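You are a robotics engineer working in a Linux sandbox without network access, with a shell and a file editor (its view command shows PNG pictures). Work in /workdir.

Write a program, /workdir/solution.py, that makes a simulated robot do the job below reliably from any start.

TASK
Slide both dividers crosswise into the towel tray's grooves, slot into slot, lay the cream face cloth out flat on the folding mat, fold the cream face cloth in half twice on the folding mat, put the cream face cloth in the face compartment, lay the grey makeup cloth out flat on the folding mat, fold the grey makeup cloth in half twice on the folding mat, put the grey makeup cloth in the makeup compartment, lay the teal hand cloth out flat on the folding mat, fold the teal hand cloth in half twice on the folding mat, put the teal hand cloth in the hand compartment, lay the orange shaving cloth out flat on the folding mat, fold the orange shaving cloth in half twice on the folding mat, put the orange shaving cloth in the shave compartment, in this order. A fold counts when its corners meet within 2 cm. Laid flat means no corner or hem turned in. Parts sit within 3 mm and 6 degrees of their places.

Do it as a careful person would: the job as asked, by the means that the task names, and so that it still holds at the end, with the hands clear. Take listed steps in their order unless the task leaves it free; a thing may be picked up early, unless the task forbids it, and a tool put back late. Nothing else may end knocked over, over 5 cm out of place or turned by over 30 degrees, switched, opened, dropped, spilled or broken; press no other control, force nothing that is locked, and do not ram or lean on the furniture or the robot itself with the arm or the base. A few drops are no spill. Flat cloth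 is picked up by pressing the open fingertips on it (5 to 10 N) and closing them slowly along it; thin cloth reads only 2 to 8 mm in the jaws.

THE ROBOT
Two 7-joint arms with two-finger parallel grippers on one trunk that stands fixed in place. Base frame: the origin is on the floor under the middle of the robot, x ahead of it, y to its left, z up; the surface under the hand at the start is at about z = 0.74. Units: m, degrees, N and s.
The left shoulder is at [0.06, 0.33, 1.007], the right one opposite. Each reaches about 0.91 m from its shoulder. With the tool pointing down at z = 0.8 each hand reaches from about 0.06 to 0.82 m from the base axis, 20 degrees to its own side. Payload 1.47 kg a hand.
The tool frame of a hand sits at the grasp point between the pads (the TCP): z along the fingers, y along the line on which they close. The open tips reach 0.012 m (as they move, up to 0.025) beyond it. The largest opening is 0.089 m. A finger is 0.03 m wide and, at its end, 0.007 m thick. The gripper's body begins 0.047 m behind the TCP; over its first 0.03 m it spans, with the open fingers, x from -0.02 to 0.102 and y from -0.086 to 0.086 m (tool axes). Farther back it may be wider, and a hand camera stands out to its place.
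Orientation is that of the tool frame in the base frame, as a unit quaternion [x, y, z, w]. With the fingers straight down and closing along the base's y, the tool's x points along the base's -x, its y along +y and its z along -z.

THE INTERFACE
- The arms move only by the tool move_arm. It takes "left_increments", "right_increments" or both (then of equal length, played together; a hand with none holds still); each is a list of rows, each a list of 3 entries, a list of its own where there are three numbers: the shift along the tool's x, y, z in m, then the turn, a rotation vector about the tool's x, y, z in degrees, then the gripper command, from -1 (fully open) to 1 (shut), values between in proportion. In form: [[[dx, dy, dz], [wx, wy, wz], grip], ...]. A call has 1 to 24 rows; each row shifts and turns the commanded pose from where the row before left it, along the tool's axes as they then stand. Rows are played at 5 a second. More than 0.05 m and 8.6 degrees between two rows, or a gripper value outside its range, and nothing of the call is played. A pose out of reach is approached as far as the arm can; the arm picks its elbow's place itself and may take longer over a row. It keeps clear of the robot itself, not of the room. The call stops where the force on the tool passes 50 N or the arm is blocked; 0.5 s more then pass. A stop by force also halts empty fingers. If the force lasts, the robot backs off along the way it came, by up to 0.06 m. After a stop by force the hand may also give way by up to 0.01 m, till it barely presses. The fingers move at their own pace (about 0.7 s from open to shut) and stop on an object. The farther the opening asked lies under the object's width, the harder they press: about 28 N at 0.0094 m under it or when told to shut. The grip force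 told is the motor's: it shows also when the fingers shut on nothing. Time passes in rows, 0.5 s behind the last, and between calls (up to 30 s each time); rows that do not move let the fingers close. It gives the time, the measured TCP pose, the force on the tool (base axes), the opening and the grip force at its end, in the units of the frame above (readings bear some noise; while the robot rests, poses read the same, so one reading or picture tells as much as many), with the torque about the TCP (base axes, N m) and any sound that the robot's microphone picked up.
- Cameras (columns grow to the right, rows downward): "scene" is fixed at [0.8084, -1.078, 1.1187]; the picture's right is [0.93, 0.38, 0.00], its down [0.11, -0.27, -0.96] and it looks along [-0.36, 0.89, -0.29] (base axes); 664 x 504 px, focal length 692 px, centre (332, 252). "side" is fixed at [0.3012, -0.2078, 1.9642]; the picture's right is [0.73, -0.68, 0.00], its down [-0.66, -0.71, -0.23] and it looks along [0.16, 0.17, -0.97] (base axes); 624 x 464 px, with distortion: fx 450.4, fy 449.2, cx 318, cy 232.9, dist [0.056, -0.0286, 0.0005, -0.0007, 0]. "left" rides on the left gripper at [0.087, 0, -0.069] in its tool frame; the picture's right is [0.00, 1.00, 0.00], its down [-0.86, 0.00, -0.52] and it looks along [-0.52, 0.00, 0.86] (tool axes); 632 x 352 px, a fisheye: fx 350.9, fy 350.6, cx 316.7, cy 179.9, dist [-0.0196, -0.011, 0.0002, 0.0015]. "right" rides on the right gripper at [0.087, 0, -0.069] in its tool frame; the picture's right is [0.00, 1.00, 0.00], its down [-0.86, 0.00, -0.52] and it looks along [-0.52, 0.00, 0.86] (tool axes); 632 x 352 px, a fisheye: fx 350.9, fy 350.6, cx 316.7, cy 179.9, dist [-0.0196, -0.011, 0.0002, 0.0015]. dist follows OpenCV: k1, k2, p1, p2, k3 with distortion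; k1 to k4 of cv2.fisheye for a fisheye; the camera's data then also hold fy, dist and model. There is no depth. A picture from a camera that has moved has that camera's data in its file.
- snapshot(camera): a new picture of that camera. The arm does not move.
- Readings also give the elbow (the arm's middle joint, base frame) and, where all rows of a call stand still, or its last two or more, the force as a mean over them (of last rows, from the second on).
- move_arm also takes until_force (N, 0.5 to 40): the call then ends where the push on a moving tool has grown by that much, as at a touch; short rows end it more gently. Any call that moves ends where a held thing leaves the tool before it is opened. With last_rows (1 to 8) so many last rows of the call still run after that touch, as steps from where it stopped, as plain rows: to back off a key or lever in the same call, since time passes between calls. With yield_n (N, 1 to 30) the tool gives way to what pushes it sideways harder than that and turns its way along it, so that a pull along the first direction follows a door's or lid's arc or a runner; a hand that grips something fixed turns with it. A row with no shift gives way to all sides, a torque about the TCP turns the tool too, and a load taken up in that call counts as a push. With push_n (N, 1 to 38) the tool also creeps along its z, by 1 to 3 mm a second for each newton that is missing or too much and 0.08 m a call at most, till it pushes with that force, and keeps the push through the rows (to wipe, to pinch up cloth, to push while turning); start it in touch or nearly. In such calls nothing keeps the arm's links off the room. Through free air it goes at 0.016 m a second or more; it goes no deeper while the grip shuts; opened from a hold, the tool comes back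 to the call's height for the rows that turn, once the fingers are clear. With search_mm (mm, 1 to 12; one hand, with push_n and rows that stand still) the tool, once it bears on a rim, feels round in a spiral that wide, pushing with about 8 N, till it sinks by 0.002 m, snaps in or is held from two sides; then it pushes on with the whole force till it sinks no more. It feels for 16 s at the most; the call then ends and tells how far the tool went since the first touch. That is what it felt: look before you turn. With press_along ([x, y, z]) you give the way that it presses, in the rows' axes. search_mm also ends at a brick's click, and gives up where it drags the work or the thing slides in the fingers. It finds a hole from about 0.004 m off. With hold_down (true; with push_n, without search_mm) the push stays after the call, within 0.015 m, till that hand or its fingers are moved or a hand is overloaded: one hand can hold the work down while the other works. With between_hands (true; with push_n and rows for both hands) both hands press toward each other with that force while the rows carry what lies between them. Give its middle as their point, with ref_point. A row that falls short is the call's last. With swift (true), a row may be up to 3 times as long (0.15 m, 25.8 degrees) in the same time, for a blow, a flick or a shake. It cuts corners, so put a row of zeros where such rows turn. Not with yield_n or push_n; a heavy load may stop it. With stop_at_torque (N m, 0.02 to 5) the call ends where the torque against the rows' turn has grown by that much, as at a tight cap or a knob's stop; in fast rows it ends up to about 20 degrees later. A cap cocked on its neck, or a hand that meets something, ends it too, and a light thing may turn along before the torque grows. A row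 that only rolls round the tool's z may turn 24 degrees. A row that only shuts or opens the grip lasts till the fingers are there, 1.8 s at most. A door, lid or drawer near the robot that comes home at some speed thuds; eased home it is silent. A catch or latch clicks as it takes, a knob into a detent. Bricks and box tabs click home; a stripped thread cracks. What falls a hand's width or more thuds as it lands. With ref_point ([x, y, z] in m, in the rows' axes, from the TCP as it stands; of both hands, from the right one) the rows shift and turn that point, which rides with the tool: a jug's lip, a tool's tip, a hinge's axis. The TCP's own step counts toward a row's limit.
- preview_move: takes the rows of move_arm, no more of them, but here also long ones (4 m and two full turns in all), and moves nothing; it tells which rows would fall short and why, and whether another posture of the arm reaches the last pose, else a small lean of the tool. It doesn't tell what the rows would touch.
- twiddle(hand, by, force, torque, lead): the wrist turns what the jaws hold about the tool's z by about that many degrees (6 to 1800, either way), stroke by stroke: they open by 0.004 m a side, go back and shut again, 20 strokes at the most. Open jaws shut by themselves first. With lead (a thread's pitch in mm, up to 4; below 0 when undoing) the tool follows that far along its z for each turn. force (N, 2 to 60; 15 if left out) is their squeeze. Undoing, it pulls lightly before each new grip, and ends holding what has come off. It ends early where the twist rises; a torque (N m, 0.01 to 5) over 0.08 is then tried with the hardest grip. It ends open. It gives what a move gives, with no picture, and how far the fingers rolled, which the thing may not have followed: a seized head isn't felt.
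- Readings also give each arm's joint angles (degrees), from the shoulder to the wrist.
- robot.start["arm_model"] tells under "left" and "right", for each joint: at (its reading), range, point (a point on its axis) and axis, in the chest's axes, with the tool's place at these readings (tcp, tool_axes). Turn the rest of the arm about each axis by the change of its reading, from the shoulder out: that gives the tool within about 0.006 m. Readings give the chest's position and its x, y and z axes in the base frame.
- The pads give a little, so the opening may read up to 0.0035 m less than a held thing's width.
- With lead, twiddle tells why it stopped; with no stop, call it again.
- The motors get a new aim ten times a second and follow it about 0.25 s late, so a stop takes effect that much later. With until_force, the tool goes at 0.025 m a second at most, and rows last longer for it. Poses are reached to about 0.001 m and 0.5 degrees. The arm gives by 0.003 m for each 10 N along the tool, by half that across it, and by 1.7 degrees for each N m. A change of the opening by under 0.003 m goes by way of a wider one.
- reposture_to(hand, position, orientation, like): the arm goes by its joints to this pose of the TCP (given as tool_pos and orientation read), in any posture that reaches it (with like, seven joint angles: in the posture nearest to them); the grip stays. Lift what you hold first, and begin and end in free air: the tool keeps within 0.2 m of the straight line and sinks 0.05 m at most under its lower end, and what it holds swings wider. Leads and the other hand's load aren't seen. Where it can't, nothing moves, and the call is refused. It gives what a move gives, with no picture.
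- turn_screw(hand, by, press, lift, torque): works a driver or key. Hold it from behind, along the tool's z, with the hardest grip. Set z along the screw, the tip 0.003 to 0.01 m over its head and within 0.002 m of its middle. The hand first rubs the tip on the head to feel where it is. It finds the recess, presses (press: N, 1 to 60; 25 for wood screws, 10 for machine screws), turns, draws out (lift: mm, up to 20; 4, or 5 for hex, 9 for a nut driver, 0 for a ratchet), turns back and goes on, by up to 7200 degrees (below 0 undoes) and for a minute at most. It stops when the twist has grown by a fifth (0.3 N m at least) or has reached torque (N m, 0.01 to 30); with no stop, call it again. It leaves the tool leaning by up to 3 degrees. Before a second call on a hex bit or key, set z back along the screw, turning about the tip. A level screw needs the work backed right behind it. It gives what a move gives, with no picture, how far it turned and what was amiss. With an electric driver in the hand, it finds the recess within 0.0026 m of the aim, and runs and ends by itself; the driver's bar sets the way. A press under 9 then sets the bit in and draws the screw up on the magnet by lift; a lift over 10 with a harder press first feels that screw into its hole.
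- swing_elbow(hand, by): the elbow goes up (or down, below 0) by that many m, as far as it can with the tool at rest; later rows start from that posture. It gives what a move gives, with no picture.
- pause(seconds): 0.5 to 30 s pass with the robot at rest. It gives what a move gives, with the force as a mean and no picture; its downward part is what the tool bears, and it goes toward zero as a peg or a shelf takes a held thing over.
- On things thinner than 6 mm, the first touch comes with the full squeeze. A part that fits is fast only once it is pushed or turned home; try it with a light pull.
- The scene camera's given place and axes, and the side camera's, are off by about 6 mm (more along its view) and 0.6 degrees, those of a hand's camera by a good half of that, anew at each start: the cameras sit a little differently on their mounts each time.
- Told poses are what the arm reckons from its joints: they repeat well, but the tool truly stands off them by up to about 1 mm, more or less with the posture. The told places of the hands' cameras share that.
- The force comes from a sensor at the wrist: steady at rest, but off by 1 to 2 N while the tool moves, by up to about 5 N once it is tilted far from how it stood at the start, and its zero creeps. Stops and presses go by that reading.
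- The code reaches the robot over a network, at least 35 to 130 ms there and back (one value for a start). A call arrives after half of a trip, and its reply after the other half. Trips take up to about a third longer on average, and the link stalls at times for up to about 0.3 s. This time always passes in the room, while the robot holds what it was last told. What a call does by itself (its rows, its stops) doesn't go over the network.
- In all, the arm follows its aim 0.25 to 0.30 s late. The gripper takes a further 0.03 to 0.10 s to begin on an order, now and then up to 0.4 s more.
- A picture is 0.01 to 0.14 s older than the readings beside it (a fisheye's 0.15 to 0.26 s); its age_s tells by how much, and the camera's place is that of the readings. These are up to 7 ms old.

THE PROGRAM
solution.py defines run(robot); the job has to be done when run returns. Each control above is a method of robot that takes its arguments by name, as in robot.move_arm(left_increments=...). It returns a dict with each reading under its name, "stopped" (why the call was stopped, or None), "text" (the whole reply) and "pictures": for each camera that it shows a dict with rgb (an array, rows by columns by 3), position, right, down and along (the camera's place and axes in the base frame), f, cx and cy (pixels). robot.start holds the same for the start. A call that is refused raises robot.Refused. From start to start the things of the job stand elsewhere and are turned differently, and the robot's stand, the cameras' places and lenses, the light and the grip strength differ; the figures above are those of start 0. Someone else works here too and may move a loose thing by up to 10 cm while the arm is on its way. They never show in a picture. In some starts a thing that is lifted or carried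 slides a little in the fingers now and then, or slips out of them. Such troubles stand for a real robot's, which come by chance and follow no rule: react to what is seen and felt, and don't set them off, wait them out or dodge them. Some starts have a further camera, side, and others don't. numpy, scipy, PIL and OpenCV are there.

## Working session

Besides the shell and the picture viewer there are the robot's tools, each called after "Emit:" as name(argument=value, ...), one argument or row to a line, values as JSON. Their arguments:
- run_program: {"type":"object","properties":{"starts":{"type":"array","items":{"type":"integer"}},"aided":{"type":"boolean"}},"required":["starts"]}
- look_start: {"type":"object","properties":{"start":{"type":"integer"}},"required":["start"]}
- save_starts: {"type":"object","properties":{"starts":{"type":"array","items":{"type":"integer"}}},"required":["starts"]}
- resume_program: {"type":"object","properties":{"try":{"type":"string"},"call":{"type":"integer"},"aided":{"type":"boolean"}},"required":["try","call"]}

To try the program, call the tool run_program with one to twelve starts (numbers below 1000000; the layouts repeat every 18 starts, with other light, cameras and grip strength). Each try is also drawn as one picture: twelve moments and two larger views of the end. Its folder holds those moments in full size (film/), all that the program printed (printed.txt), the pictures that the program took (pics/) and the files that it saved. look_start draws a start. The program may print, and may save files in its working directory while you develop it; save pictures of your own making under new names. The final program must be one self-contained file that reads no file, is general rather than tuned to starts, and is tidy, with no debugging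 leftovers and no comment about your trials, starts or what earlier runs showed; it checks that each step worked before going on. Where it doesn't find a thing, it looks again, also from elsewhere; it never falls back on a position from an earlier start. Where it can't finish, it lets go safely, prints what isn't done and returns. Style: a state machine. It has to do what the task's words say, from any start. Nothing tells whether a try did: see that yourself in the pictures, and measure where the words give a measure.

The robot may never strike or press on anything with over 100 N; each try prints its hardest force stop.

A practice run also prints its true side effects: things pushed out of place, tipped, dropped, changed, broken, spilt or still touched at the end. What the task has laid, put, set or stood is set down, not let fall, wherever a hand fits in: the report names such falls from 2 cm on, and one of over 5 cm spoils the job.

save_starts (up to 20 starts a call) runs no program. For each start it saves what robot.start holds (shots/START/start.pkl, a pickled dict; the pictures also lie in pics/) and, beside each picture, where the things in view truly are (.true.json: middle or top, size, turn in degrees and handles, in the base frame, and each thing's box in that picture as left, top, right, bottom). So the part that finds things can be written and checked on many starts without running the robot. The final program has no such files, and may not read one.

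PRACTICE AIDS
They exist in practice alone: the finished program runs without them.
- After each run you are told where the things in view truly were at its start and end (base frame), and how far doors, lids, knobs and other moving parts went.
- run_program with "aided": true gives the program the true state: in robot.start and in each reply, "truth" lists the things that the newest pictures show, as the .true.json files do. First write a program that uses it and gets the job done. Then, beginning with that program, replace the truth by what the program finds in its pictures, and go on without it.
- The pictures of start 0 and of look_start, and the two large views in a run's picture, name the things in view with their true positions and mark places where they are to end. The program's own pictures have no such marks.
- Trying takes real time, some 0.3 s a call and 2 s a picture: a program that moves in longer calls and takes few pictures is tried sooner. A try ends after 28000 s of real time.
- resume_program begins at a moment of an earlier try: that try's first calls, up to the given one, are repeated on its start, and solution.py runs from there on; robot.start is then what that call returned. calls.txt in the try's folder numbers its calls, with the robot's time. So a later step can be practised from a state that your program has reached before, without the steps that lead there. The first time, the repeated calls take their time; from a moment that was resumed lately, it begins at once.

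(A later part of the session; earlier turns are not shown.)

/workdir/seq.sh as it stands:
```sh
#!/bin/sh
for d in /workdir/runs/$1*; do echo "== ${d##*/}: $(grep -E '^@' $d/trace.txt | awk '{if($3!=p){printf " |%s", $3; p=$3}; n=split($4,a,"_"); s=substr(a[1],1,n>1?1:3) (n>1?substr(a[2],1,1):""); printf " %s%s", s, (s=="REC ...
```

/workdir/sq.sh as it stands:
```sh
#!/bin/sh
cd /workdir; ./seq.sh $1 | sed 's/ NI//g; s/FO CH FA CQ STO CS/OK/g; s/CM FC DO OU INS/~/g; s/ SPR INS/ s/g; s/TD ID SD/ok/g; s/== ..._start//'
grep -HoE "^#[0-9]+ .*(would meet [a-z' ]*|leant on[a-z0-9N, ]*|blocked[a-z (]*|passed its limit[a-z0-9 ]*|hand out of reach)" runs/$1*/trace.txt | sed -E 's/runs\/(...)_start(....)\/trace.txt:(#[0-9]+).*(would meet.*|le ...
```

Emit:
run_program(
  starts=[3174,3175,3176,3177,3178,3179,3180,3181,3182,3183,3184,3185],
  aided=true,
)

```text
start 3174: the program ran to its end; ended at 654 s after 315 calls; force stops 0; side effects: none; picture: runs/043_start3174/film.png
truly, at the start (base frame, m): short tray divider middle [0.695, -0.37, 0.766], turned -90.0 degrees; long tray divider middle [0.735, -0.37, 0.766], turned -90.0 degrees; cream face cloth middle [0.379, 0.375, 0.76], its own corners [[0.305, 0.316, 0.743], [0.398, 0.337, 0.742], [0.469, 0.337, 0.747], [0.328, 0.493, 0.747]], 37% lying open; folding mat top [0.415, 0.05, 0.743], turned -90.0 degrees; face compartment top [0.389, -0.255, 0.745], turned -90.0 degrees; grey makeup cloth middle [0.667, 0.405, 0.758], its own corners [[0.722, 0.332, 0.743], [0.743, 0.43, 0.744], [0.726, 0.495, 0.743], [0.543, 0.369, 0.748]], 40% lying open; makeup compartment top [0.389, -0.426, 0.745], turned -90.0 degrees; teal hand cloth middle [0.699, 0.193, 0.763], its own corners [[0.702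, 0.278, 0.745], [0.76, 0.186, 0.747], [0.577, 0.157, 0.743], [0.696, 0.222, 0.784]], 25% lying open; hand compartment top [0.57, -0.255, 0.745], turned -90.0 degrees; orange shaving cloth middle [0.68, -0.044, 0.759], its own corners [[0.616, 0.023, 0.745], [0.635, -0.066, 0.743], [0.637, -0.133, 0.744], [0.798, 0.009, 0.747]], 36% lying open; shave compartment top [0.57, -0.426, 0.745], turned -90.0 degrees; bamboo towel tray middle [0.48, -0.34, 0.76], turned -90.0 degrees
truly, at the end (base frame, m): short tray divider middle [0.488, -0.347, 0.767], turned -90.0 degrees; long tray divider middle [0.488, -0.347, 0.767], turned 0.0 degrees; cream face cloth middle [0.392, -0.267, 0.758], its own corners [[0.338, -0.207, 0.764], [0.341, -0.192, 0.759], [0.333, -0.2, 0.752], [0.333, -0.208, 0.748]], 27% lying open; folding mat top [0.415, 0.05, 0.743], turned -90.0 degrees; face compartment top [0.396, -0.262, 0.745], turned -90.0 degrees; grey makeup cloth middle [0.395, -0.44, 0.758], its own corners [[0.343, -0.37, 0.753], [0.342, -0.367, 0.758], [0.342, -0.379, 0.767], [0.335, -0.381, 0.748]], 27% lying open; makeup compartment top [0.397, -0.433, 0.745], turned -90.0 degrees; teal hand cloth middle [0.572, -0.267, 0.757], its own corners [[0.512, -0.2, 0.76], [0.514, -0.198, 0.754], [0.513, -0.21, 0.748], [0.513, -0.21, 0.767]], 28% lying open; hand compartment top [0.577, -0.261, 0.745], turned -90.0 degrees; orange shaving cloth middle [0.576, -0.438, 0.757], its own corners [[0.518, -0.382, 0.766], [0.52, -0.368, 0.759], [0.523, -0.37, 0.753], [0.517, -0.379, 0.748]], 27% lying open; shave compartment top [0.578, -0.432, 0.745], turned -90.0 degrees; bamboo towel tray middle [0.487, -0.347, 0.76], turned -90.0 degrees
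Done: the dividers sit and the four cloths are stowed.
wall 1262 began 03:50:14

start 3175: the program ran to its end; ended at 1126 s after 516 calls; force stops 0; side effects: none; picture: runs/043_start3175/film.png
truly, at the start (base frame, m): short tray divider middle [0.695, -0.37, 0.766], turned -90.0 degrees; long tray divider middle [0.735, -0.37, 0.766], turned -90.0 degrees; cream face cloth middle [0.386, 0.378, 0.76], its own corners [[0.307, 0.332, 0.743], [0.401, 0.318, 0.744], [0.463, 0.316, 0.743], [0.359, 0.507, 0.749]], 38% lying open; folding mat top [0.415, 0.05, 0.743], turned -90.0 degrees; face compartment top [0.389, -0.255, 0.745], turned -90.0 degrees; grey makeup cloth middle [0.711, 0.396, 0.759], its own corners [[0.75, 0.306, 0.743], [0.752, 0.404, 0.743], [0.771, 0.479, 0.746], [0.582, 0.377, 0.749]], 37% lying open; makeup compartment top [0.389, -0.426, 0.745], turned -90.0 degrees; teal hand cloth middle [0.672, 0.163, 0.758], its own corners [[0.676, 0.252, 0.749], [0.727, 0.16, 0.743], [0.54, 0.115, 0.746], [0.752, 0.082, 0.745]], 37% lying open; hand compartment top [0.57, -0.255, 0.745], turned -90.0 degrees; orange shaving cloth middle [0.646, -0.061, 0.759], its own corners [[0.585, 0.019, 0.743], [0.601, -0.076, 0.743], [0.6, -0.151, 0.745], [0.772, -0.018, 0.749]], 39% lying open; shave compartment top [0.57, -0.426, 0.745], turned -90.0 degrees; bamboo towel tray middle [0.48, -0.34, 0.76], turned -90.0 degrees
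truly, at the end (base frame, m): short tray divider middle [0.487, -0.349, 0.767], turned -90.0 degrees; long tray divider middle [0.487, -0.348, 0.767], turned 0.0 degrees; cream face cloth middle [0.386, -0.27, 0.758], its own corners [[0.329, -0.214, 0.77], [0.328, -0.21, 0.748], [0.33, -0.203, 0.754], [0.334, -0.198, 0.758]], 26% lying open; folding mat top [0.415, 0.05, 0.743], turned -90.0 degrees; face compartment top [0.395, -0.264, 0.745], turned -90.0 degrees; grey makeup cloth middle [0.392, -0.442, 0.758], its own corners [[0.335, -0.378, 0.753], [0.335, -0.371, 0.759], [0.336, -0.385, 0.77], [0.332, -0.384, 0.748]], 26% lying open; makeup compartment top [0.396, -0.435, 0.745], turned -90.0 degrees; teal hand cloth middle [0.573, -0.271, 0.757], its own corners [[0.515, -0.2, 0.753], [0.512, -0.208, 0.759], [0.513, -0.216, 0.769], [0.513, -0.214, 0.748]], 27% lying open; hand compartment top [0.576, -0.262, 0.745], turned -90.0 degrees; orange shaving cloth middle [0.57, -0.439, 0.757], its own corners [[0.506, -0.385, 0.748], [0.505, -0.375, 0.754], [0.509, -0.374, 0.759], [0.507, -0.389, 0.767]], 26% lying open; shave compartment top [0.577, -0.433, 0.745], turned -90.0 degrees; bamboo towel tray middle [0.486, -0.349, 0.76], turned -90.0 degrees
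Done: the dividers sit and the four cloths are stowed.
wall 2343 began 03:50:13

start 3176: the program ran to its end; ended at 978 s after 440 calls; force stops 0; side effects: none; picture: runs/043_start3176/film.png
truly, at the start (base frame, m): short tray divider middle [0.745, -0.37, 0.766], turned -90.0 degrees; long tray divider middle [0.785, -0.37, 0.766], turned -90.0 degrees; cream face cloth middle [0.424, 0.329, 0.76], its own corners [[0.344, 0.283, 0.743], [0.433, 0.289, 0.743], [0.507, 0.273, 0.743], [0.39, 0.455, 0.749]], 38% lying open; folding mat top [0.465, 0.05, 0.743], turned -90.0 degrees; face compartment top [0.439, -0.255, 0.745], turned -90.0 degrees; grey makeup cloth middle [0.754, 0.41, 0.76], its own corners [[0.81, 0.337, 0.743], [0.792, 0.43, 0.742], [0.795, 0.499, 0.746], [0.633, 0.362, 0.749]], 37% lying open; makeup compartment top [0.439, -0.426, 0.745], turned -90.0 degrees; teal hand cloth middle [0.738, 0.182, 0.764], its own corners [[0.815, 0.28, 0.745], [0.811, 0.2, 0.743], [0.629, 0.15, 0.743], [0.691, 0.246, 0.743]], 26% lying open; hand compartment top [0.62, -0.255, 0.745], turned -90.0 degrees; orange shaving cloth middle [0.696, -0.061, 0.759], its own corners [[0.635, 0.019, 0.743], [0.651, -0.076, 0.743], [0.65, -0.151, 0.745], [0.822, -0.018, 0.749]], 39% lying open; shave compartment top [0.62, -0.426, 0.745], turned -90.0 degrees
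truly, at the end (base frame, m): short tray divider middle [0.535, -0.347, 0.767], turned -89.0 degrees; long tray divider middle [0.535, -0.347, 0.767], turned 1.0 degrees; cream face cloth middle [0.439, -0.268, 0.757], its own corners [[0.383, -0.211, 0.765], [0.384, -0.202, 0.76], [0.376, -0.2, 0.753], [0.372, -0.213, 0.748]], 27% lying open; folding mat top [0.465, 0.05, 0.743], turned -90.0 degrees; face compartment top [0.443, -0.263, 0.745], turned -89.0 degrees; grey makeup cloth middle [0.441, -0.438, 0.757], its own corners [[0.378, -0.375, 0.759], [0.377, -0.372, 0.751], [0.383, -0.38, 0.748], [0.378, -0.388, 0.765]], 26% lying open; makeup compartment top [0.445, -0.434, 0.745], turned -89.0 degrees; teal hand cloth middle [0.62, -0.266, 0.757], its own corners [[0.563, -0.21, 0.766], [0.561, -0.2, 0.759], [0.563, -0.198, 0.753], [0.559, -0.209, 0.748]], 27% lying open; hand compartment top [0.624, -0.261, 0.745], turned -89.0 degrees; orange shaving cloth middle [0.62, -0.439, 0.758], its own corners [[0.562, -0.384, 0.765], [0.563, -0.371, 0.759], [0.563, -0.37, 0.753], [0.564, -0.379, 0.748]], 27% lying open; shave compartment top [0.626, -0.432, 0.745], turned -89.0 degrees; bamboo towel tray middle [0.535, -0.348, 0.76], turned -89.0 degrees
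Done: the dividers sit and the four cloths are stowed.
wall 1919 began 03:50:09

start 3177: the program ran to its end; ended at 850 s after 394 calls; force stops 0; side effects: none; picture: runs/043_start3177/film.png
truly, at the start (base frame, m): short tray divider middle [0.695, -0.27, 0.766], turned -90.0 degrees; long tray divider middle [0.735, -0.27, 0.766], turned -90.0 degrees; cream face cloth middle [0.369, 0.462, 0.76], its own corners [[0.299, 0.405, 0.743], [0.392, 0.389, 0.744], [0.458, 0.413, 0.743], [0.321, 0.581, 0.747]], 37% lying open; folding mat top [0.415, 0.15, 0.743], turned -90.0 degrees; face compartment top [0.389, -0.155, 0.745], turned -90.0 degrees; grey makeup cloth middle [0.67, 0.499, 0.76], its own corners [[0.735, 0.417, 0.743], [0.708, 0.519, 0.743], [0.696, 0.594, 0.745], [0.547, 0.455, 0.749]], 35% lying open; makeup compartment top [0.389, -0.326, 0.745], turned -90.0 degrees; teal hand cloth middle [0.693, 0.275, 0.767], its own corners [[0.703, 0.355, 0.744], [0.749, 0.265, 0.743], [0.568, 0.242, 0.744], [0.679, 0.318, 0.791]], 24% lying open; hand compartment top [0.57, -0.155, 0.745], turned -90.0 degrees; orange shaving cloth middle [0.646, 0.039, 0.759], its own corners [[0.585, 0.119, 0.743], [0.601, 0.024, 0.743], [0.6, -0.051, 0.745], [0.772, 0.082, 0.749]], 39% lying open; shave compartment top [0.57, -0.326, 0.745], turned -90.0 degrees; bamboo towel tray middle [0.48, -0.24, 0.76], turned -90.0 degrees
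truly, at the end (base frame, m): short tray divider middle [0.483, -0.249, 0.767], turned -90.0 degrees; long tray divider middle [0.483, -0.249, 0.767], turned 0.0 degrees; cream face cloth middle [0.386, -0.169, 0.758], its own corners [[0.33, -0.112, 0.768], [0.33, -0.109, 0.748], [0.331, -0.097, 0.754], [0.327, -0.105, 0.758]], 26% lying open; folding mat top [0.415, 0.15, 0.743], turned -90.0 degrees; face compartment top [0.392, -0.164, 0.745], turned -90.0 degrees; grey makeup cloth middle [0.389, -0.34, 0.757], its own corners [[0.336, -0.28, 0.748], [0.329, -0.285, 0.765], [0.33, -0.273, 0.759], [0.334, -0.268, 0.751]], 27% lying open; makeup compartment top [0.392, -0.335, 0.745], turned -90.0 degrees; teal hand cloth middle [0.57, -0.168, 0.758], its own corners [[0.511, -0.104, 0.761], [0.513, -0.098, 0.752], [0.514, -0.109, 0.748], [0.511, -0.112, 0.768]], 26% lying open; hand compartment top [0.573, -0.164, 0.745], turned -90.0 degrees; orange shaving cloth middle [0.572, -0.339, 0.758], its own corners [[0.513, -0.285, 0.765], [0.514, -0.27, 0.76], [0.518, -0.27, 0.754], [0.515, -0.278, 0.748]], 27% lying open; shave compartment top [0.573, -0.335, 0.745], turned -90.0 degrees; bamboo towel tray middle [0.482, -0.249, 0.76], turned -90.0 degrees
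Done: the dividers sit and the four cloths are stowed.
wall 1747 began 03:50:11

start 3178: the program ran to its end; ended at 1047 s after 480 calls; force stops 0; side effects: none; picture: runs/043_start3178/film.png
truly, at the start (base frame, m): short tray divider middle [0.695, -0.47, 0.766], turned -90.0 degrees; long tray divider middle [0.735, -0.47, 0.766], turned -90.0 degrees; cream face cloth middle [0.39, 0.271, 0.76], its own corners [[0.324, 0.208, 0.745], [0.406, 0.234, 0.743], [0.486, 0.24, 0.744], [0.332, 0.389, 0.75]], 36% lying open; folding mat top [0.415, -0.05, 0.743], turned -90.0 degrees; face compartment top [0.389, -0.355, 0.745], turned -90.0 degrees; grey makeup cloth middle [0.688, 0.335, 0.759], its own corners [[0.761, 0.271, 0.743], [0.722, 0.358, 0.742], [0.709, 0.426, 0.747], [0.578, 0.26, 0.748]], 36% lying open; makeup compartment top [0.389, -0.526, 0.745], turned -90.0 degrees; teal hand cloth middle [0.686, 0.085, 0.759], its own corners [[0.694, 0.181, 0.758], [0.75, 0.092, 0.743], [0.549, 0.059, 0.747], [0.768, 0.001, 0.746]], 39% lying open; hand compartment top [0.57, -0.355, 0.745], turned -90.0 degrees; orange shaving cloth middle [0.649, -0.137, 0.759], its own corners [[0.595, -0.063, 0.743], [0.577, -0.164, 0.744], [0.587, -0.221, 0.743], [0.771, -0.101, 0.748]], 38% lying open; shave compartment top [0.57, -0.526, 0.745], turned -90.0 degrees; bamboo towel tray middle [0.48, -0.44, 0.76], turned -90.0 degrees
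truly, at the end (base frame, m): short tray divider middle [0.488, -0.448, 0.767], turned -90.0 degrees; long tray divider middle [0.488, -0.448, 0.767], turned 0.0 degrees; cream face cloth middle [0.39, -0.369, 0.757], its own corners [[0.337, -0.299, 0.759], [0.33, -0.314, 0.767], [0.329, -0.313, 0.748], [0.334, -0.301, 0.754]], 27% lying open; folding mat top [0.415, -0.05, 0.743], turned -90.0 degrees; face compartment top [0.397, -0.362, 0.745], turned -90.0 degrees; grey makeup cloth middle [0.397, -0.539, 0.758], its own corners [[0.338, -0.482, 0.764], [0.34, -0.468, 0.76], [0.345, -0.473, 0.753], [0.341, -0.478, 0.748]], 28% lying open; makeup compartment top [0.398, -0.533, 0.745], turned -90.0 degrees; teal hand cloth middle [0.574, -0.37, 0.757], its own corners [[0.513, -0.303, 0.754], [0.517, -0.303, 0.759], [0.517, -0.317, 0.767], [0.509, -0.312, 0.748]], 27% lying open; hand compartment top [0.578, -0.362, 0.745], turned -90.0 degrees; orange shaving cloth middle [0.573, -0.54, 0.757], its own corners [[0.513, -0.473, 0.759], [0.513, -0.471, 0.753], [0.515, -0.481, 0.748], [0.513, -0.487, 0.765]], 27% lying open; shave compartment top [0.579, -0.533, 0.745], turned -90.0 degrees; bamboo towel tray middle [0.488, -0.447, 0.76], turned -90.0 degrees
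Done: the dividers sit and the four cloths are stowed.
wall 2146 began 03:50:14

start 3179: the program ran to its end; ended at 728 s after 353 calls; force stops 0; side effects: none; picture: runs/043_start3179/film.png
truly, at the start (base frame, m): short tray divider middle [0.645, -0.27, 0.766], turned -90.0 degrees; long tray divider middle [0.685, -0.27, 0.766], turned -90.0 degrees; cream face cloth middle [0.336, 0.432, 0.759], its own corners [[0.27, 0.365, 0.743], [0.356, 0.397, 0.742], [0.433, 0.41, 0.745], [0.274, 0.548, 0.75]], 36% lying open; folding mat top [0.365, 0.15, 0.743], turned -90.0 degrees; face compartment top [0.339, -0.155, 0.745], turned -90.0 degrees; grey makeup cloth middle [0.648, 0.498, 0.76], its own corners [[0.701, 0.423, 0.743], [0.687, 0.514, 0.743], [0.691, 0.585, 0.748], [0.531, 0.451, 0.749]], 37% lying open; makeup compartment top [0.339, -0.326, 0.745], turned -90.0 degrees; teal hand cloth middle [0.633, 0.289, 0.762], its own corners [[0.635, 0.364, 0.746], [0.694, 0.279, 0.743], [0.502, 0.245, 0.749], [0.71, 0.31, 0.77]], 25% lying open; hand compartment top [0.52, -0.155, 0.745], turned -90.0 degrees; orange shaving cloth middle [0.596, 0.039, 0.759], its own corners [[0.535, 0.119, 0.743], [0.551, 0.024, 0.743], [0.55, -0.051, 0.745], [0.722, 0.082, 0.749]], 39% lying open; shave compartment top [0.52, -0.326, 0.745], turned -90.0 degrees; bamboo towel tray middle [0.43, -0.24, 0.76], turned -90.0 degrees
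truly, at the end (base frame, m): short tray divider middle [0.435, -0.248, 0.767], turned -90.0 degrees; long tray divider middle [0.435, -0.247, 0.767], turned 0.0 degrees; cream face cloth middle [0.343, -0.168, 0.757], its own corners [[0.289, -0.099, 0.759], [0.277, -0.112, 0.766], [0.286, -0.11, 0.748], [0.289, -0.098, 0.753]], 27% lying open; folding mat top [0.365, 0.15, 0.743], turned -90.0 degrees; face compartment top [0.344, -0.162, 0.745], turned -90.0 degrees; grey makeup cloth middle [0.34, -0.333, 0.758], its own corners [[0.284, -0.271, 0.752], [0.282, -0.262, 0.757], [0.285, -0.272, 0.766], [0.281, -0.28, 0.748]], 26% lying open; makeup compartment top [0.345, -0.333, 0.745], turned -90.0 degrees; teal hand cloth middle [0.524, -0.168, 0.76], its own corners [[0.468, -0.115, 0.769], [0.46, -0.113, 0.748], [0.46, -0.108, 0.752], [0.467, -0.102, 0.757]], 27% lying open; hand compartment top [0.525, -0.162, 0.745], turned -90.0 degrees; orange shaving cloth middle [0.524, -0.336, 0.758], its own corners [[0.467, -0.277, 0.762], [0.469, -0.262, 0.754], [0.472, -0.268, 0.749], [0.471, -0.285, 0.748]], 27% lying open; shave compartment top [0.526, -0.333, 0.745], turned -90.0 degrees; bamboo towel tray middle [0.435, -0.248, 0.76], turned -90.0 degrees
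Done: the dividers sit and the four cloths are stowed.
wall 1410 began 03:50:15

start 3180: the program ran to its end; ended at 475 s after 214 calls; force stops 0; side effects: none; picture: runs/043_start3180/film.png
truly, at the start (base frame, m): short tray divider middle [0.695, -0.37, 0.766], turned -90.0 degrees; long tray divider middle [0.735, -0.37, 0.766], turned -90.0 degrees; cream face cloth middle [0.394, 0.348, 0.759], its own corners [[0.314, 0.286, 0.743], [0.412, 0.312, 0.742], [0.49, 0.313, 0.746], [0.343, 0.471, 0.748]], 38% lying open; folding mat top [0.415, 0.05, 0.743], turned -90.0 degrees; face compartment top [0.389, -0.255, 0.745], turned -90.0 degrees; grey makeup cloth middle [0.703, 0.374, 0.759], its own corners [[0.756, 0.299, 0.743], [0.755, 0.401, 0.744], [0.748, 0.463, 0.743], [0.589, 0.323, 0.747]], 37% lying open; makeup compartment top [0.389, -0.426, 0.745], turned -90.0 degrees; teal hand cloth middle [0.672, 0.163, 0.758], its own corners [[0.676, 0.252, 0.749], [0.727, 0.16, 0.743], [0.54, 0.115, 0.746], [0.752, 0.082, 0.745]], 37% lying open; hand compartment top [0.57, -0.255, 0.745], turned -90.0 degrees; orange shaving cloth middle [0.646, -0.061, 0.759], its own corners [[0.585, 0.019, 0.743], [0.601, -0.076, 0.743], [0.6, -0.151, 0.745], [0.772, -0.018, 0.749]], 39% lying open; shave compartment top [0.57, -0.426, 0.745], turned -90.0 degrees; bamboo towel tray middle [0.48, -0.34, 0.76], turned -90.0 degrees
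truly, at the end (base frame, m): short tray divider middle [0.492, -0.342, 0.767], turned -90.0 degrees; long tray divider middle [0.445, 0.077, 0.765], turned -89.0 degrees; cream face cloth middle [0.394, 0.348, 0.759], its own corners [[0.314, 0.286, 0.743], [0.412, 0.312, 0.742], [0.49, 0.313, 0.746], [0.343, 0.471, 0.748]], 38% lying open; folding mat top [0.415, 0.05, 0.743], turned -90.0 degrees; face compartment top [0.401, -0.257, 0.745], turned -90.0 degrees; grey makeup cloth middle [0.703, 0.374, 0.759], its own corners [[0.756, 0.299, 0.743], [0.755, 0.401, 0.744], [0.748, 0.463, 0.743], [0.589, 0.323, 0.747]], 37% lying open; makeup compartment top [0.402, -0.428, 0.745], turned -90.0 degrees; teal hand cloth middle [0.672, 0.163, 0.758], its own corners [[0.676, 0.252, 0.749], [0.727, 0.16, 0.743], [0.54, 0.115, 0.746], [0.752, 0.082, 0.745]], 37% lying open; hand compartment top [0.582, -0.256, 0.745], turned -90.0 degrees; orange shaving cloth middle [0.646, -0.061, 0.759], its own corners [[0.585, 0.019, 0.743], [0.601, -0.076, 0.743], [0.6, -0.151, 0.745], [0.772, -0.018, 0.749]], 39% lying open; shave compartment top [0.583, -0.427, 0.745], turned -90.0 degrees
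Not done: the long divider, the cream cloth, the grey cloth, the teal cloth, the orange cloth - dev loops
wall 409 began 03:49:39

start 3181: the program ran to its end; ended at 1258 s after 599 calls; force stops 0; side effects: none; picture: runs/043_start3181/film.png
truly, at the start (base frame, m): short tray divider middle [0.695, -0.37, 0.766], turned -90.0 degrees; long tray divider middle [0.735, -0.37, 0.766], turned -90.0 degrees; cream face cloth middle [0.366, 0.338, 0.759], its own corners [[0.294, 0.284, 0.743], [0.393, 0.267, 0.744], [0.458, 0.285, 0.743], [0.33, 0.457, 0.748]], 37% lying open; folding mat top [0.415, 0.05, 0.743], turned -90.0 degrees; face compartment top [0.389, -0.255, 0.745], turned -90.0 degrees; grey makeup cloth middle [0.714, 0.391, 0.76], its own corners [[0.777, 0.313, 0.743], [0.752, 0.406, 0.742], [0.741, 0.488, 0.745], [0.603, 0.328, 0.748]], 36% lying open; makeup compartment top [0.389, -0.426, 0.745], turned -90.0 degrees; teal hand cloth middle [0.672, 0.163, 0.758], its own corners [[0.676, 0.252, 0.749], [0.727, 0.16, 0.743], [0.54, 0.115, 0.746], [0.752, 0.082, 0.745]], 37% lying open; hand compartment top [0.57, -0.255, 0.745], turned -90.0 degrees; orange shaving cloth middle [0.646, -0.061, 0.759], its own corners [[0.585, 0.019, 0.743], [0.601, -0.076, 0.743], [0.6, -0.151, 0.745], [0.772, -0.018, 0.749]], 39% lying open; shave compartment top [0.57, -0.426, 0.745], turned -90.0 degrees; bamboo towel tray middle [0.48, -0.34, 0.76], turned -90.0 degrees
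truly, at the end (base frame, m): short tray divider middle [0.49, -0.347, 0.767], turned -90.0 degrees; long tray divider middle [0.489, -0.347, 0.767], turned 0.0 degrees; cream face cloth middle [0.395, -0.268, 0.758], its own corners [[0.34, -0.209, 0.764], [0.343, -0.193, 0.759], [0.336, -0.202, 0.752], [0.336, -0.211, 0.748]], 27% lying open; folding mat top [0.415, 0.05, 0.743], turned -90.0 degrees; face compartment top [0.398, -0.263, 0.745], turned -90.0 degrees; grey makeup cloth middle [0.397, -0.438, 0.757], its own corners [[0.341, -0.381, 0.765], [0.343, -0.367, 0.759], [0.341, -0.37, 0.752], [0.335, -0.38, 0.748]], 28% lying open; makeup compartment top [0.399, -0.434, 0.745], turned -90.0 degrees; teal hand cloth middle [0.576, -0.267, 0.757], its own corners [[0.518, -0.212, 0.765], [0.517, -0.201, 0.759], [0.515, -0.199, 0.753], [0.514, -0.213, 0.748]], 26% lying open; hand compartment top [0.579, -0.261, 0.745], turned -90.0 degrees; orange shaving cloth middle [0.575, -0.438, 0.757], its own corners [[0.513, -0.383, 0.748], [0.517, -0.383, 0.765], [0.515, -0.372, 0.759], [0.518, -0.368, 0.748]], 27% lying open; shave compartment top [0.58, -0.432, 0.745], turned -90.0 degrees; bamboo towel tray middle [0.489, -0.348, 0.76], turned -90.0 degrees
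Done: the dividers sit and the four cloths are stowed.
wall 2609 began 03:49:39

start 3182: the program ran to its end; ended at 1489 s after 690 calls; force stops 0; side effects: none; picture: runs/043_start3182/film.png
truly, at the start (base frame, m): short tray divider middle [0.695, -0.37, 0.766], turned -90.0 degrees; long tray divider middle [0.735, -0.37, 0.766], turned -90.0 degrees; cream face cloth middle [0.376, 0.374, 0.759], its own corners [[0.306, 0.32, 0.743], [0.402, 0.301, 0.744], [0.463, 0.316, 0.743], [0.341, 0.495, 0.748]], 37% lying open; folding mat top [0.415, 0.05, 0.743], turned -90.0 degrees; face compartment top [0.389, -0.255, 0.745], turned -90.0 degrees; grey makeup cloth middle [0.673, 0.418, 0.761], its own corners [[0.732, 0.34, 0.743], [0.712, 0.437, 0.742], [0.719, 0.505, 0.746], [0.553, 0.372, 0.747]], 36% lying open; makeup compartment top [0.389, -0.426, 0.745], turned -90.0 degrees; teal hand cloth middle [0.68, 0.174, 0.757], its own corners [[0.665, 0.262, 0.746], [0.734, 0.185, 0.743], [0.549, 0.108, 0.749], [0.779, 0.102, 0.746]], 39% lying open; hand compartment top [0.57, -0.255, 0.745], turned -90.0 degrees; orange shaving cloth middle [0.646, -0.061, 0.759], its own corners [[0.585, 0.019, 0.743], [0.601, -0.076, 0.743], [0.6, -0.151, 0.745], [0.772, -0.018, 0.749]], 39% lying open; shave compartment top [0.57, -0.426, 0.745], turned -90.0 degrees; bamboo towel tray middle [0.48, -0.34, 0.76], turned -90.0 degrees
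truly, at the end (base frame, m): short tray divider middle [0.483, -0.347, 0.767], turned -90.0 degrees; long tray divider middle [0.483, -0.346, 0.767], turned 0.0 degrees; cream face cloth middle [0.386, -0.267, 0.757], its own corners [[0.324, -0.201, 0.759], [0.324, -0.199, 0.752], [0.325, -0.21, 0.748], [0.326, -0.216, 0.765]], 27% lying open; folding mat top [0.415, 0.05, 0.743], turned -90.0 degrees; face compartment top [0.393, -0.261, 0.745], turned -90.0 degrees; grey makeup cloth middle [0.387, -0.435, 0.757], its own corners [[0.334, -0.376, 0.766], [0.335, -0.365, 0.76], [0.327, -0.366, 0.753], [0.323, -0.379, 0.748]], 27% lying open; makeup compartment top [0.392, -0.432, 0.745], turned -90.0 degrees; teal hand cloth middle [0.569, -0.267, 0.757], its own corners [[0.515, -0.207, 0.748], [0.515, -0.194, 0.752], [0.512, -0.2, 0.759], [0.511, -0.211, 0.765]], 27% lying open; hand compartment top [0.574, -0.261, 0.745], turned -90.0 degrees; orange shaving cloth middle [0.567, -0.437, 0.758], its own corners [[0.515, -0.372, 0.748], [0.514, -0.368, 0.754], [0.514, -0.366, 0.759], [0.515, -0.378, 0.766]], 26% lying open; shave compartment top [0.573, -0.432, 0.745], turned -90.0 degrees; bamboo towel tray middle [0.483, -0.347, 0.76], turned -90.0 degrees
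Done: the dividers sit and the four cloths are stowed.
wall 3092 began 03:49:38

start 3183: the program ran to its end; ended at 835 s after 387 calls; force stops 0; side effects: none; picture: runs/043_start3183/film.png
truly, at the start (base frame, m): short tray divider middle [0.745, -0.32, 0.766], turned -90.0 degrees; long tray divider middle [0.785, -0.32, 0.766], turned -90.0 degrees; cream face cloth middle [0.45, 0.422, 0.761], its own corners [[0.38, 0.353, 0.743], [0.474, 0.386, 0.743], [0.547, 0.408, 0.745], [0.382, 0.534, 0.746]], 35% lying open; folding mat top [0.465, 0.1, 0.743], turned -90.0 degrees; face compartment top [0.439, -0.205, 0.745], turned -90.0 degrees; grey makeup cloth middle [0.732, 0.439, 0.758], its own corners [[0.759, 0.317, 0.744], [0.778, 0.452, 0.743], [0.775, 0.53, 0.746], [0.61, 0.399, 0.749]], 41% lying open; makeup compartment top [0.439, -0.376, 0.745], turned -90.0 degrees; teal hand cloth middle [0.722, 0.213, 0.758], its own corners [[0.726, 0.302, 0.749], [0.777, 0.21, 0.743], [0.59, 0.165, 0.746], [0.802, 0.132, 0.745]], 37% lying open; hand compartment top [0.62, -0.205, 0.745], turned -90.0 degrees; orange shaving cloth middle [0.696, -0.011, 0.759], its own corners [[0.635, 0.069, 0.743], [0.651, -0.026, 0.743], [0.65, -0.101, 0.745], [0.822, 0.032, 0.749]], 39% lying open; shave compartment top [0.62, -0.376, 0.745], turned -90.0 degrees; bamboo towel tray middle [0.53, -0.29, 0.76], turned -90.0 degrees
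truly, at the end (base frame, m): short tray divider middle [0.534, -0.293, 0.767], turned -90.0 degrees; long tray divider middle [0.534, -0.293, 0.767], turned 0.0 degrees; cream face cloth middle [0.44, -0.213, 0.757], its own corners [[0.383, -0.156, 0.764], [0.387, -0.14, 0.761], [0.383, -0.143, 0.753], [0.385, -0.153, 0.748]], 27% lying open; folding mat top [0.465, 0.1, 0.743], turned -90.0 degrees; face compartment top [0.443, -0.208, 0.745], turned -90.0 degrees; grey makeup cloth middle [0.434, -0.386, 0.758], its own corners [[0.373, -0.332, 0.748], [0.371, -0.321, 0.755], [0.371, -0.327, 0.761], [0.372, -0.333, 0.768]], 26% lying open; makeup compartment top [0.444, -0.379, 0.745], turned -90.0 degrees; teal hand cloth middle [0.621, -0.213, 0.757], its own corners [[0.562, -0.147, 0.754], [0.564, -0.144, 0.759], [0.563, -0.156, 0.77], [0.561, -0.157, 0.748]], 26% lying open; hand compartment top [0.624, -0.207, 0.745], turned -90.0 degrees; orange shaving cloth middle [0.619, -0.383, 0.757], its own corners [[0.562, -0.328, 0.768], [0.555, -0.326, 0.748], [0.56, -0.314, 0.753], [0.563, -0.316, 0.759]], 27% lying open; shave compartment top [0.625, -0.378, 0.745], turned -90.0 degrees; bamboo towel tray middle [0.534, -0.293, 0.76], turned -90.0 degrees
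Done: the dividers sit and the four cloths are stowed.
wall 1739 began 03:49:38

start 3184: the program ran to its end; ended at 1256 s after 552 calls; force stops 0; side effects: none; picture: runs/043_start3184/film.png
truly, at the start (base frame, m): short tray divider middle [0.695, -0.32, 0.766], turned -90.0 degrees; long tray divider middle [0.735, -0.32, 0.766], turned -90.0 degrees; cream face cloth middle [0.401, 0.401, 0.76], its own corners [[0.329, 0.329, 0.743], [0.423, 0.364, 0.743], [0.499, 0.387, 0.745], [0.328, 0.507, 0.749]], 35% lying open; folding mat top [0.415, 0.1, 0.743], turned -90.0 degrees; face compartment top [0.389, -0.205, 0.745], turned -90.0 degrees; grey makeup cloth middle [0.689, 0.469, 0.76], its own corners [[0.749, 0.384, 0.764], [0.731, 0.485, 0.743], [0.717, 0.567, 0.746], [0.582, 0.405, 0.749]], 35% lying open; makeup compartment top [0.389, -0.376, 0.745], turned -90.0 degrees; teal hand cloth middle [0.698, 0.219, 0.758], its own corners [[0.704, 0.313, 0.757], [0.749, 0.213, 0.743], [0.559, 0.175, 0.747], [0.776, 0.14, 0.743]], 37% lying open; hand compartment top [0.57, -0.205, 0.745], turned -90.0 degrees; orange shaving cloth middle [0.646, -0.011, 0.759], its own corners [[0.585, 0.069, 0.743], [0.601, -0.026, 0.743], [0.6, -0.101, 0.745], [0.772, 0.032, 0.749]], 39% lying open; shave compartment top [0.57, -0.376, 0.745], turned -90.0 degrees; bamboo towel tray middle [0.48, -0.29, 0.76], turned -90.0 degrees
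truly, at the end (base frame, m): short tray divider middle [0.485, -0.296, 0.767], turned -90.0 degrees; long tray divider middle [0.485, -0.295, 0.767], turned 0.0 degrees; cream face cloth middle [0.392, -0.217, 0.757], its own corners [[0.336, -0.149, 0.759], [0.336, -0.145, 0.752], [0.334, -0.158, 0.748], [0.337, -0.156, 0.765]], 27% lying open; folding mat top [0.415, 0.1, 0.743], turned -90.0 degrees; face compartment top [0.394, -0.21, 0.745], turned -90.0 degrees; grey makeup cloth middle [0.389, -0.389, 0.757], its own corners [[0.328, -0.323, 0.759], [0.334, -0.316, 0.752], [0.332, -0.33, 0.748], [0.329, -0.334, 0.765]], 27% lying open; makeup compartment top [0.394, -0.381, 0.745], turned -90.0 degrees; teal hand cloth middle [0.571, -0.216, 0.757], its own corners [[0.508, -0.151, 0.755], [0.517, -0.147, 0.76], [0.515, -0.161, 0.769], [0.506, -0.159, 0.749]], 27% lying open; hand compartment top [0.575, -0.21, 0.745], turned -90.0 degrees; orange shaving cloth middle [0.569, -0.384, 0.758], its own corners [[0.517, -0.313, 0.753], [0.515, -0.312, 0.758], [0.516, -0.321, 0.768], [0.511, -0.327, 0.748]], 27% lying open; shave compartment top [0.575, -0.381, 0.745], turned -90.0 degrees; bamboo towel tray middle [0.485, -0.296, 0.76], turned -90.0 degrees
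Done: the dividers sit and the four cloths are stowed.
wall 2586 began 03:49:35

start 3185: the program ran to its end; ended at 944 s after 450 calls; force stops 0; side effects: none; picture: runs/043_start3185/film.png
truly, at the start (base frame, m): short tray divider middle [0.645, -0.27, 0.766], turned -90.0 degrees; long tray divider middle [0.685, -0.27, 0.766], turned -90.0 degrees; cream face cloth middle [0.328, 0.457, 0.759], its own corners [[0.256, 0.397, 0.743], [0.353, 0.396, 0.744], [0.414, 0.408, 0.743], [0.281, 0.578, 0.748]], 38% lying open; folding mat top [0.365, 0.15, 0.743], turned -90.0 degrees; face compartment top [0.339, -0.155, 0.745], turned -90.0 degrees; grey makeup cloth middle [0.654, 0.494, 0.759], its own corners [[0.708, 0.42, 0.743], [0.692, 0.505, 0.743], [0.701, 0.58, 0.744], [0.535, 0.443, 0.748]], 37% lying open; makeup compartment top [0.339, -0.326, 0.745], turned -90.0 degrees; teal hand cloth middle [0.624, 0.282, 0.758], its own corners [[0.636, 0.38, 0.751], [0.672, 0.273, 0.743], [0.487, 0.241, 0.746], [0.71, 0.195, 0.746]], 41% lying open; hand compartment top [0.52, -0.155, 0.745], turned -90.0 degrees; orange shaving cloth middle [0.596, 0.047, 0.76], its own corners [[0.536, 0.106, 0.744], [0.554, 0.032, 0.743], [0.553, -0.046, 0.746], [0.723, 0.087, 0.748]], 37% lying open; shave compartment top [0.52, -0.326, 0.745], turned -90.0 degrees; bamboo towel tray middle [0.43, -0.24, 0.76], turned -90.0 degrees
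truly, at the end (base frame, m): short tray divider middle [0.439, -0.247, 0.767], turned -90.0 degrees; long tray divider middle [0.439, -0.247, 0.767], turned 0.0 degrees; cream face cloth middle [0.346, -0.169, 0.758], its own corners [[0.293, -0.101, 0.753], [0.291, -0.097, 0.758], [0.291, -0.109, 0.768], [0.289, -0.108, 0.748]], 26% lying open; folding mat top [0.365, 0.15, 0.743], turned -90.0 degrees; face compartment top [0.348, -0.162, 0.745], turned -90.0 degrees; grey makeup cloth middle [0.346, -0.338, 0.757], its own corners [[0.282, -0.272, 0.754], [0.289, -0.273, 0.759], [0.289, -0.282, 0.77], [0.279, -0.285, 0.748]], 27% lying open; makeup compartment top [0.349, -0.333, 0.745], turned -90.0 degrees; teal hand cloth middle [0.526, -0.167, 0.757], its own corners [[0.47, -0.096, 0.753], [0.465, -0.101, 0.759], [0.469, -0.111, 0.765], [0.47, -0.111, 0.748]], 27% lying open; hand compartment top [0.529, -0.161, 0.745], turned -90.0 degrees; orange shaving cloth middle [0.529, -0.337, 0.757], its own corners [[0.467, -0.274, 0.762], [0.469, -0.268, 0.752], [0.474, -0.279, 0.748], [0.467, -0.284, 0.766]], 27% lying open; shave compartment top [0.53, -0.332, 0.745], turned -90.0 degrees; bamboo towel tray middle [0.439, -0.247, 0.76], turned -90.0 degrees
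Done: the dividers sit and the four cloths are stowed.
wall 2063 began 03:49:39
```

```bash
cd /workdir; ./sq.sh 043; python st.py 043 f2 STOW | cut -c1-150
```

```text
3174:  |short SUR ok |long ok |cream ~ s OK |grey ~ s OK |teal ~ s OK |orange ~ s OK |REVIEW ->
3175:  |short SUR ok |long ok |cream CM ~ s OK UNF OU INS s s DO OU INS DO OU INS s s OK |grey ~ s OK |teal ~ s s OK UNF OU INS s s DO OU INS s OK |orange ~ s OK |REVIEW ->
3176:  |short SUR ok |long TD REC@47 TD ID RD@67 ok |cream ~ s OK |grey ~ s s OK |teal ~ s OK UNF OU INS s s DO OU INS s OK |orange ~ s s OK |REVIEW ->
3177:  |short SUR ok |long ok |cream ~ s s OK |grey ~ s s OK |teal ~ DO OU INS SPR REC@233 INS s FO CH FA CQ UNF OU INS s s OK |orange ~ s OK |REVIEW ->
3178:  |short SUR ok |long ok |cream CM ~ s FO CH UNF OU INS s s FO CH FA CQ UNF OU INS s s s FO CH UNF OU INS DO OU INS s OK |grey ~ s s OK |teal ~ s OK |orange ~ s OK |REVIEW ->
3179:  |short SUR ok |long TD REC@50 ok |cream ~ s s OK |grey ~ s OK |teal ~ s s OK |orange ~ s OK |REVIEW ->
3180:  |short SUR ok |long TD ID RD@60 TD ID RD@79 TD ID RD@100 TD ID RD@119 TD ID RD@141 TD RD@155 TD ID RD@174 TD ID RD@193 TD ID RD@212
3181:  |short SUR ok |long TD ID RD@58 ok |cream CM ~ s OK |grey ~ s OK UNF OU INS s s CM CM CM CM ~ s OK |teal CM ~ s OK |orange ~ s s DO OU INS s OK UNF OU INS SPR REC@529 INS s DO OU INS s OK |REVIEW ->
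3182:  |short SUR ok |long ok |cream CM CM ~ s OK UNF OU INS s s s FO CH FA CQ UNF OU INS s SPR REC@213 INS DO OU INS s s DO OU INS s OK |grey ~ s OK |teal ~ s s s SLI INS OK UNF OU INS s s s FO CH UNF OU INS s s s OK UNF OU INS s s OK |orange ~ s OK |REVIEW ->
3183:  |short SUR ok |long ok |cream CM ~ s OK |grey ~ s OK |teal ~ s OK |orange ~ DO OU INS s OK UNF OU INS s OK |REVIEW ->
3184:  |short SUR ok |long ok |cream ~ s s OK |grey ~ s FO CH FA CQ UNF OU INS s OK |teal ~ s OK UNF OU INS s s OK |orange ~ SPR REC@385 INS s s FO CH FA CQ UNF OU INS s FO CH UNF OU INS s DO OU INS s s OK |REVIEW ->
3185:  |short SUR ok |long ok |cream CM ~ s OK UNF OU INS s s CM CM CM ~ s OK |grey CM ~ s OK |teal ~ s OK |orange ~ s s OK |REVIEW ->
{}
3174 cr  1:(-3,6,7)(-5,9,6) f:(-3,6)(-9,8)(-8,-2)=12/19h42 S:(0,8)(8,16)(5,1)=18/21h42 
3174 gr  1:(9,9,9)(-5,8,10) f:(7,8)(-2,7)(-1,-1)=12/20h37 S:(8,11)(7,14)(7,2)=16/20h39 
3174 te  1:(-4,4,10)(-5,7,6) f:(-2,7)(-8,6)(-7,-2)=10/23h33 S:(1,12)(-1,10)(0,0)=12/19h34 
3174 or  1:(-1,7,6)(-5,8,10) f:(-1,6)(-8,5)(-6,-5)=12/22h42 S:(6,9)(3,11)(1,-3)=14/18h43 
3175 cr  1:(1,10,7)(-4,12,3) f:(2,9)(-4,3)(-2,-1)=11/19h41 S:(5,13)(15,15)(13,4)=21/25h41 INSPECT
3175 cr  1:(0,6,12)(-7,9,14) f:(0,5)(-8,7)(-6,-3)=11/24h35 S:(2,7)(6,12)(1,-4)=17/22h37 
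3175 gr  1:(7,8,10)(-9,9,12) f:(6,6)(-3,8)(3,-3)=13/25h35 S:(3,6)(3,13)(4,-1)=14/22h38 
3175 te  1:(-1,7,8)(1,7,11) f:(0,9)(-2,7)(-6,-6)=16/24h37 S:(3,12)(2,11)(-5,-9)=22/28h38 INSPECT
3175 te  1:(-1,11,6)(-6,13,9) f:(0,12)(-6,-1)(-1,-4)=16/26h34 S:(2,14)(-1,6)(0,-2)=16/23h35 
3175 or  1:(-4,7,10)(-6,7,9) f:(-5,8)(-8,7)(-6,-5)=13/22h40 S:(-1,10)(3,11)(1,-4)=15/19h40 
3176 cr  1:(0,9,6)(-3,11,7) f:(0,8)(-7,-1)(-5,-4)=13/19h42 S:(4,13)(12,11)(11,2)=16/20h40 
3176 gr  1:(-4,7,6)(-5,9,6) f:(-3,8)(-7,4)(-6,-6)=14/20h28 S:(-6,8)(-5,5)(-5,-8)=16/21h31 
3176 te  1:(-3,7,8)(-4,10,9) f:(-4,8)(-7,2)(-7,-5)=13/23h32 S:(-1,9)(0,5)(-10,-12)=23/25h36 INSPECT
3176 te  1:(2,10,11)(-5,10,7) f:(1,10)(-5,3)(-2,-3)=13/18h39 S:(4,11)(2,9)(4,-1)=12/18h41 
3176 or  1:(-1,8,7)(-6,12,7) f:(-2,8)(-6,3)(-3,-3)=11/21h43 S:(-1,9)(-1,8)(-2,-5)=14/18h43 
3177 cr  1:(-4,9,9)(-11,12,12) f:(-4,10)(-8,2)(1,-4)=15/23h35 S:(1,12)(-3,4)(0,-3)=15/21h37 
3177 gr  1:(-6,7,4)(-9,10,5) f:(-5,9)(-13,1)(-8,-4)=13/19h33 S:(-2,12)(-6,7)(-7,-5)=18/23h33 
3177 te  1:(-4,5,12)(-17,7,4) f:(-4,7)(-16,2)(-1,-3)=16/22h35 INSPECT
3177 te  1:(-8,6,7)(-8,9,9) f:(-7,9)(-14,3)(-5,-3)=14/25h35 S:(-1,11)(-3,5)(-3,-3)=14/21h36 
3177 or  1:(0,7,7)(-5,7,5) f:(0,7)(-7,5)(-7,-6)=15/20h42 S:(3,8)(-1,8)(-2,-7)=16/19h42 
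3178 cr  1:(-1,8,9)(-14,12,13) INSPECT
3178 cr  1:(-5,11,4)(-12,12,4) f:(-3,14)(-12,-3)(-2,-4)=19/23h31 INSPECT
3178 cr  1:(-12,7,10)(-18,14,10) INSPECT
3178 cr  1:(2,7,14)(4,7,9) f:(1,9)(-3,7)(-8,-4)=16/23h38 S:(5,12)(8,14)(1,-1)=17/20h40 
3178 gr  1:(2,4,6)(-8,9,7) f:(1,4)(-8,6)(-4,-5)=12/21h43 S:(4,5)(-1,10)(-3,-4)=14/17h43 
3178 te  1:(0,8,9)(-10,10,9) f:(0,6)(-10,-2)(-1,-9)=15/23h35 S:(4,9)(8,9)(8,-5)=15/21h36 
3178 or  1:(-6,5,7)(-6,7,6) f:(-5,7)(-10,4)(-9,-7)=15/20h31 S:(-2,10)(-2,8)(-2,-6)=16/20h30 
3179 cr  1:(0,6,11)(3,9,11) f:(0,10)(-2,7)(-7,-1)=13/23h38 S:(3,12)(3,11)(-9,-2)=18/23h38 
3179 gr  1:(5,9,8)(-11,11,12) f:(4,11)(-8,12)(0,8)=14/21h33 S:(3,9)(1,18)(4,8)=18/20h36 
3179 te  1:(-2,7,7)(-9,11,13) f:(-3,8)(-8,7)(-1,-1)=11/24h38 S:(0,5)(7,11)(8,-2)=13/23h47 
3179 or  1:(-1,5,7)(-8,7,6) f:(-1,5)(-8,7)(-5,-5)=12/18h43 S:(1,17)(-2,23)(-4,8)=23/24h41 
3181 cr  1:(-3,7,7)(-7,10,8) f:(-4,5)(-9,8)(-6,-2)=12/19h41 S:(0,9)(7,18)(4,2)=19/22h42 
3181 gr  1:(-4,5,7)(-4,8,8) f:(-4,4)(-8,9)(-9,-4)=13/21h42 S:(1,7)(8,15)(3,-3)=19/20h41 INSPECT
3181 gr  1:(2,8,6)(-6,7,6) f:(2,9)(-6,7)(-3,-3)=13/18h42 S:(6,10)(8,13)(6,-1)=15/19h43 
3181 te  1:(0,11,9)(-7,13,7) f:(0,11)(-7,5)(-5,-1)=13/18h38 S:(1,14)(3,12)(4,1)=14/18h39 
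3181 or  1:(2,8,10)(-4,8,12) f:(1,7)(-4,8)(-2,-3)=11/22h36 S:(3,11)(16,20)(13,6)=26/27h34 INSPECT
3181 or  1:(-1,10,4)(-6,8,1) f:(0,10)(-8,3)(-4,-3)=14/20h32 S:(5,15)(2,11)(4,0)=16/23h33 
3182 cr  1:(-1,9,6)(-7,11,8) f:(-1,9)(-7,2)(-3,-2)=11/19h41 S:(2,11)(13,15)(11,4)=20/23h39 INSPECT
3182 cr  1:(-7,7,5)(-9,10,7) f:(-7,8)(-13,-2)(-6,-8)=16/24h32 INSPECT
3182 cr  1:(-2,11,7)(-9,10,2) f:(-1,10)(-6,3)(-1,-5)=15/19h29 S:(-1,11)(-1,9)(1,-6)=17/21h33 
3182 gr  1:(0,9,7)(-8,10,9) f:(-1,8)(-7,5)(-3,-3)=11/22h42 S:(4,13)(12,14)(11,3)=18/22h41 
3182 te  1:(-14,9,12)(-8,12,9) f:(-13,13)(-13,-1)(-7,-2)=18/22h33 S:(-1,17)(-1,2)(-1,-5)=22/25h33 INSPECT
3182 te  1:(-15,8,9)(-20,11,8) INSPECT
3182 te  1:(0,11,10)(-6,8,8) f:(-1,11)(-7,5)(-2,-3)=14/19h39 S:(1,13)(-4,9)(-1,-4)=17/22h41 INSPECT
3182 te  1:(-5,9,9)(-7,10,10) f:(-4,8)(-9,2)(-5,-5)=13/21h37 S:(0,13)(-3,7)(-4,-4)=17/22h40 
3182 or  1:(-7,9,10)(-6,9,10) f:(-7,8)(-8,5)(-4,-3)=11/22h42 S:(-1,4)(-1,6)(0,-6)=12/19h43 
3183 cr  1:(0,9,6)(-4,8,5) f:(-1,8)(-4,8)(-3,-3)=11/19h42 S:(-2,10)(2,13)(-2,-3)=16/18h43 
3183 gr  1:(-4,9,13)(-1,12,10) f:(-5,10)(-8,-1)(-9,-5)=16/23h36 S:(-2,11)(-2,5)(-1,-1)=12/20h38 
3183 te  1:(0,5,10)(-7,8,8) f:(-1,6)(-8,4)(-4,-4)=10/26h36 S:(1,10)(3,13)(2,1)=13/22h36 
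3183 or  1:(4,8,9)(-7,10,11) f:(3,9)(-6,3)(-1,-3)=13/23h34 S:(9,15)(12,14)(13,3)=18/24h37 INSPECT
3183 or  1:(2,8,10)(-3,10,12) f:(1,9)(-6,4)(-5,-4)=14/22h35 S:(5,12)(8,10)(7,-2)=14/21h38 
3184 cr  1:(0,12,6)(-4,15,5) f:(1,11)(-6,4)(-3,1)=11/17h28 S:(2,13)(2,9)(3,2)=13/17h31 
3184 gr  1:(5,7,7)(-11,11,11) f:(5,8)(-11,-4)(-1,-12)=21/24h36 INSPECT
3184 gr  1:(-1,9,5)(-5,10,4) f:(0,10)(-7,4)(-3,-3)=13/18h29 S:(2,14)(-3,7)(-3,-4)=19/23h31 
3184 te  1:(-2,5,9)(-6,8,7) f:(-2,4)(-9,3)(-8,-7)=13/23h34 S:(4,10)(12,16)(11,2)=20/24h34 INSPECT
3184 te  1:(-2,4,7)(-9,7,10) f:(-3,4)(-8,1)(-1,-7)=11/22h36 S:(2,8)(11,12)(9,-2)=16/22h35 
3184 or  1:(-4,11,4)(-6,13,5) f:(-4,11)(-10,-7)(-8,-11)=22/26h37 INSPECT
3184 or  1:(-11,8,10)(-17,12,6) INSPECT
3184 or  1:(2,9,8)(-6,10,10) f:(2,11)(-5,10)(-1,4)=11/22h35 S:(6,14)(4,15)(5,6)=16/21h35 
3185 cr  1:(2,7,11)(-17,10,12) f:(2,7)(-7,10)(7,4)=15/22h33 S:(4,12)(10,21)(22,12)=25/32h37 INSPECT
3185 cr  1:(4,8,11)(-6,11,15) f:(3,8)(-4,8)(-1,0)=9/21h36 S:(4,7)(2,11)(2,-1)=12/20h38 
3185 gr  1:(3,8,10)(-4,10,11) f:(2,9)(-7,2)(-5,-4)=15/26h34 S:(3,13)(10,12)(10,3)=16/24h33 
3185 te  1:(-1,13,10)(-12,13,3) f:(-2,11)(-9,2)(0,-2)=13/18h33 S:(0,15)(-5,10)(-1,0)=15/19h35 
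3185 or  1:(-18,4,12)(-5,10,4) f:(-18,4)(-22,-2)(-19,-8)=22/27h29 S:(-5,11)(-7,5)(-7,-5)=16/21h31 
```

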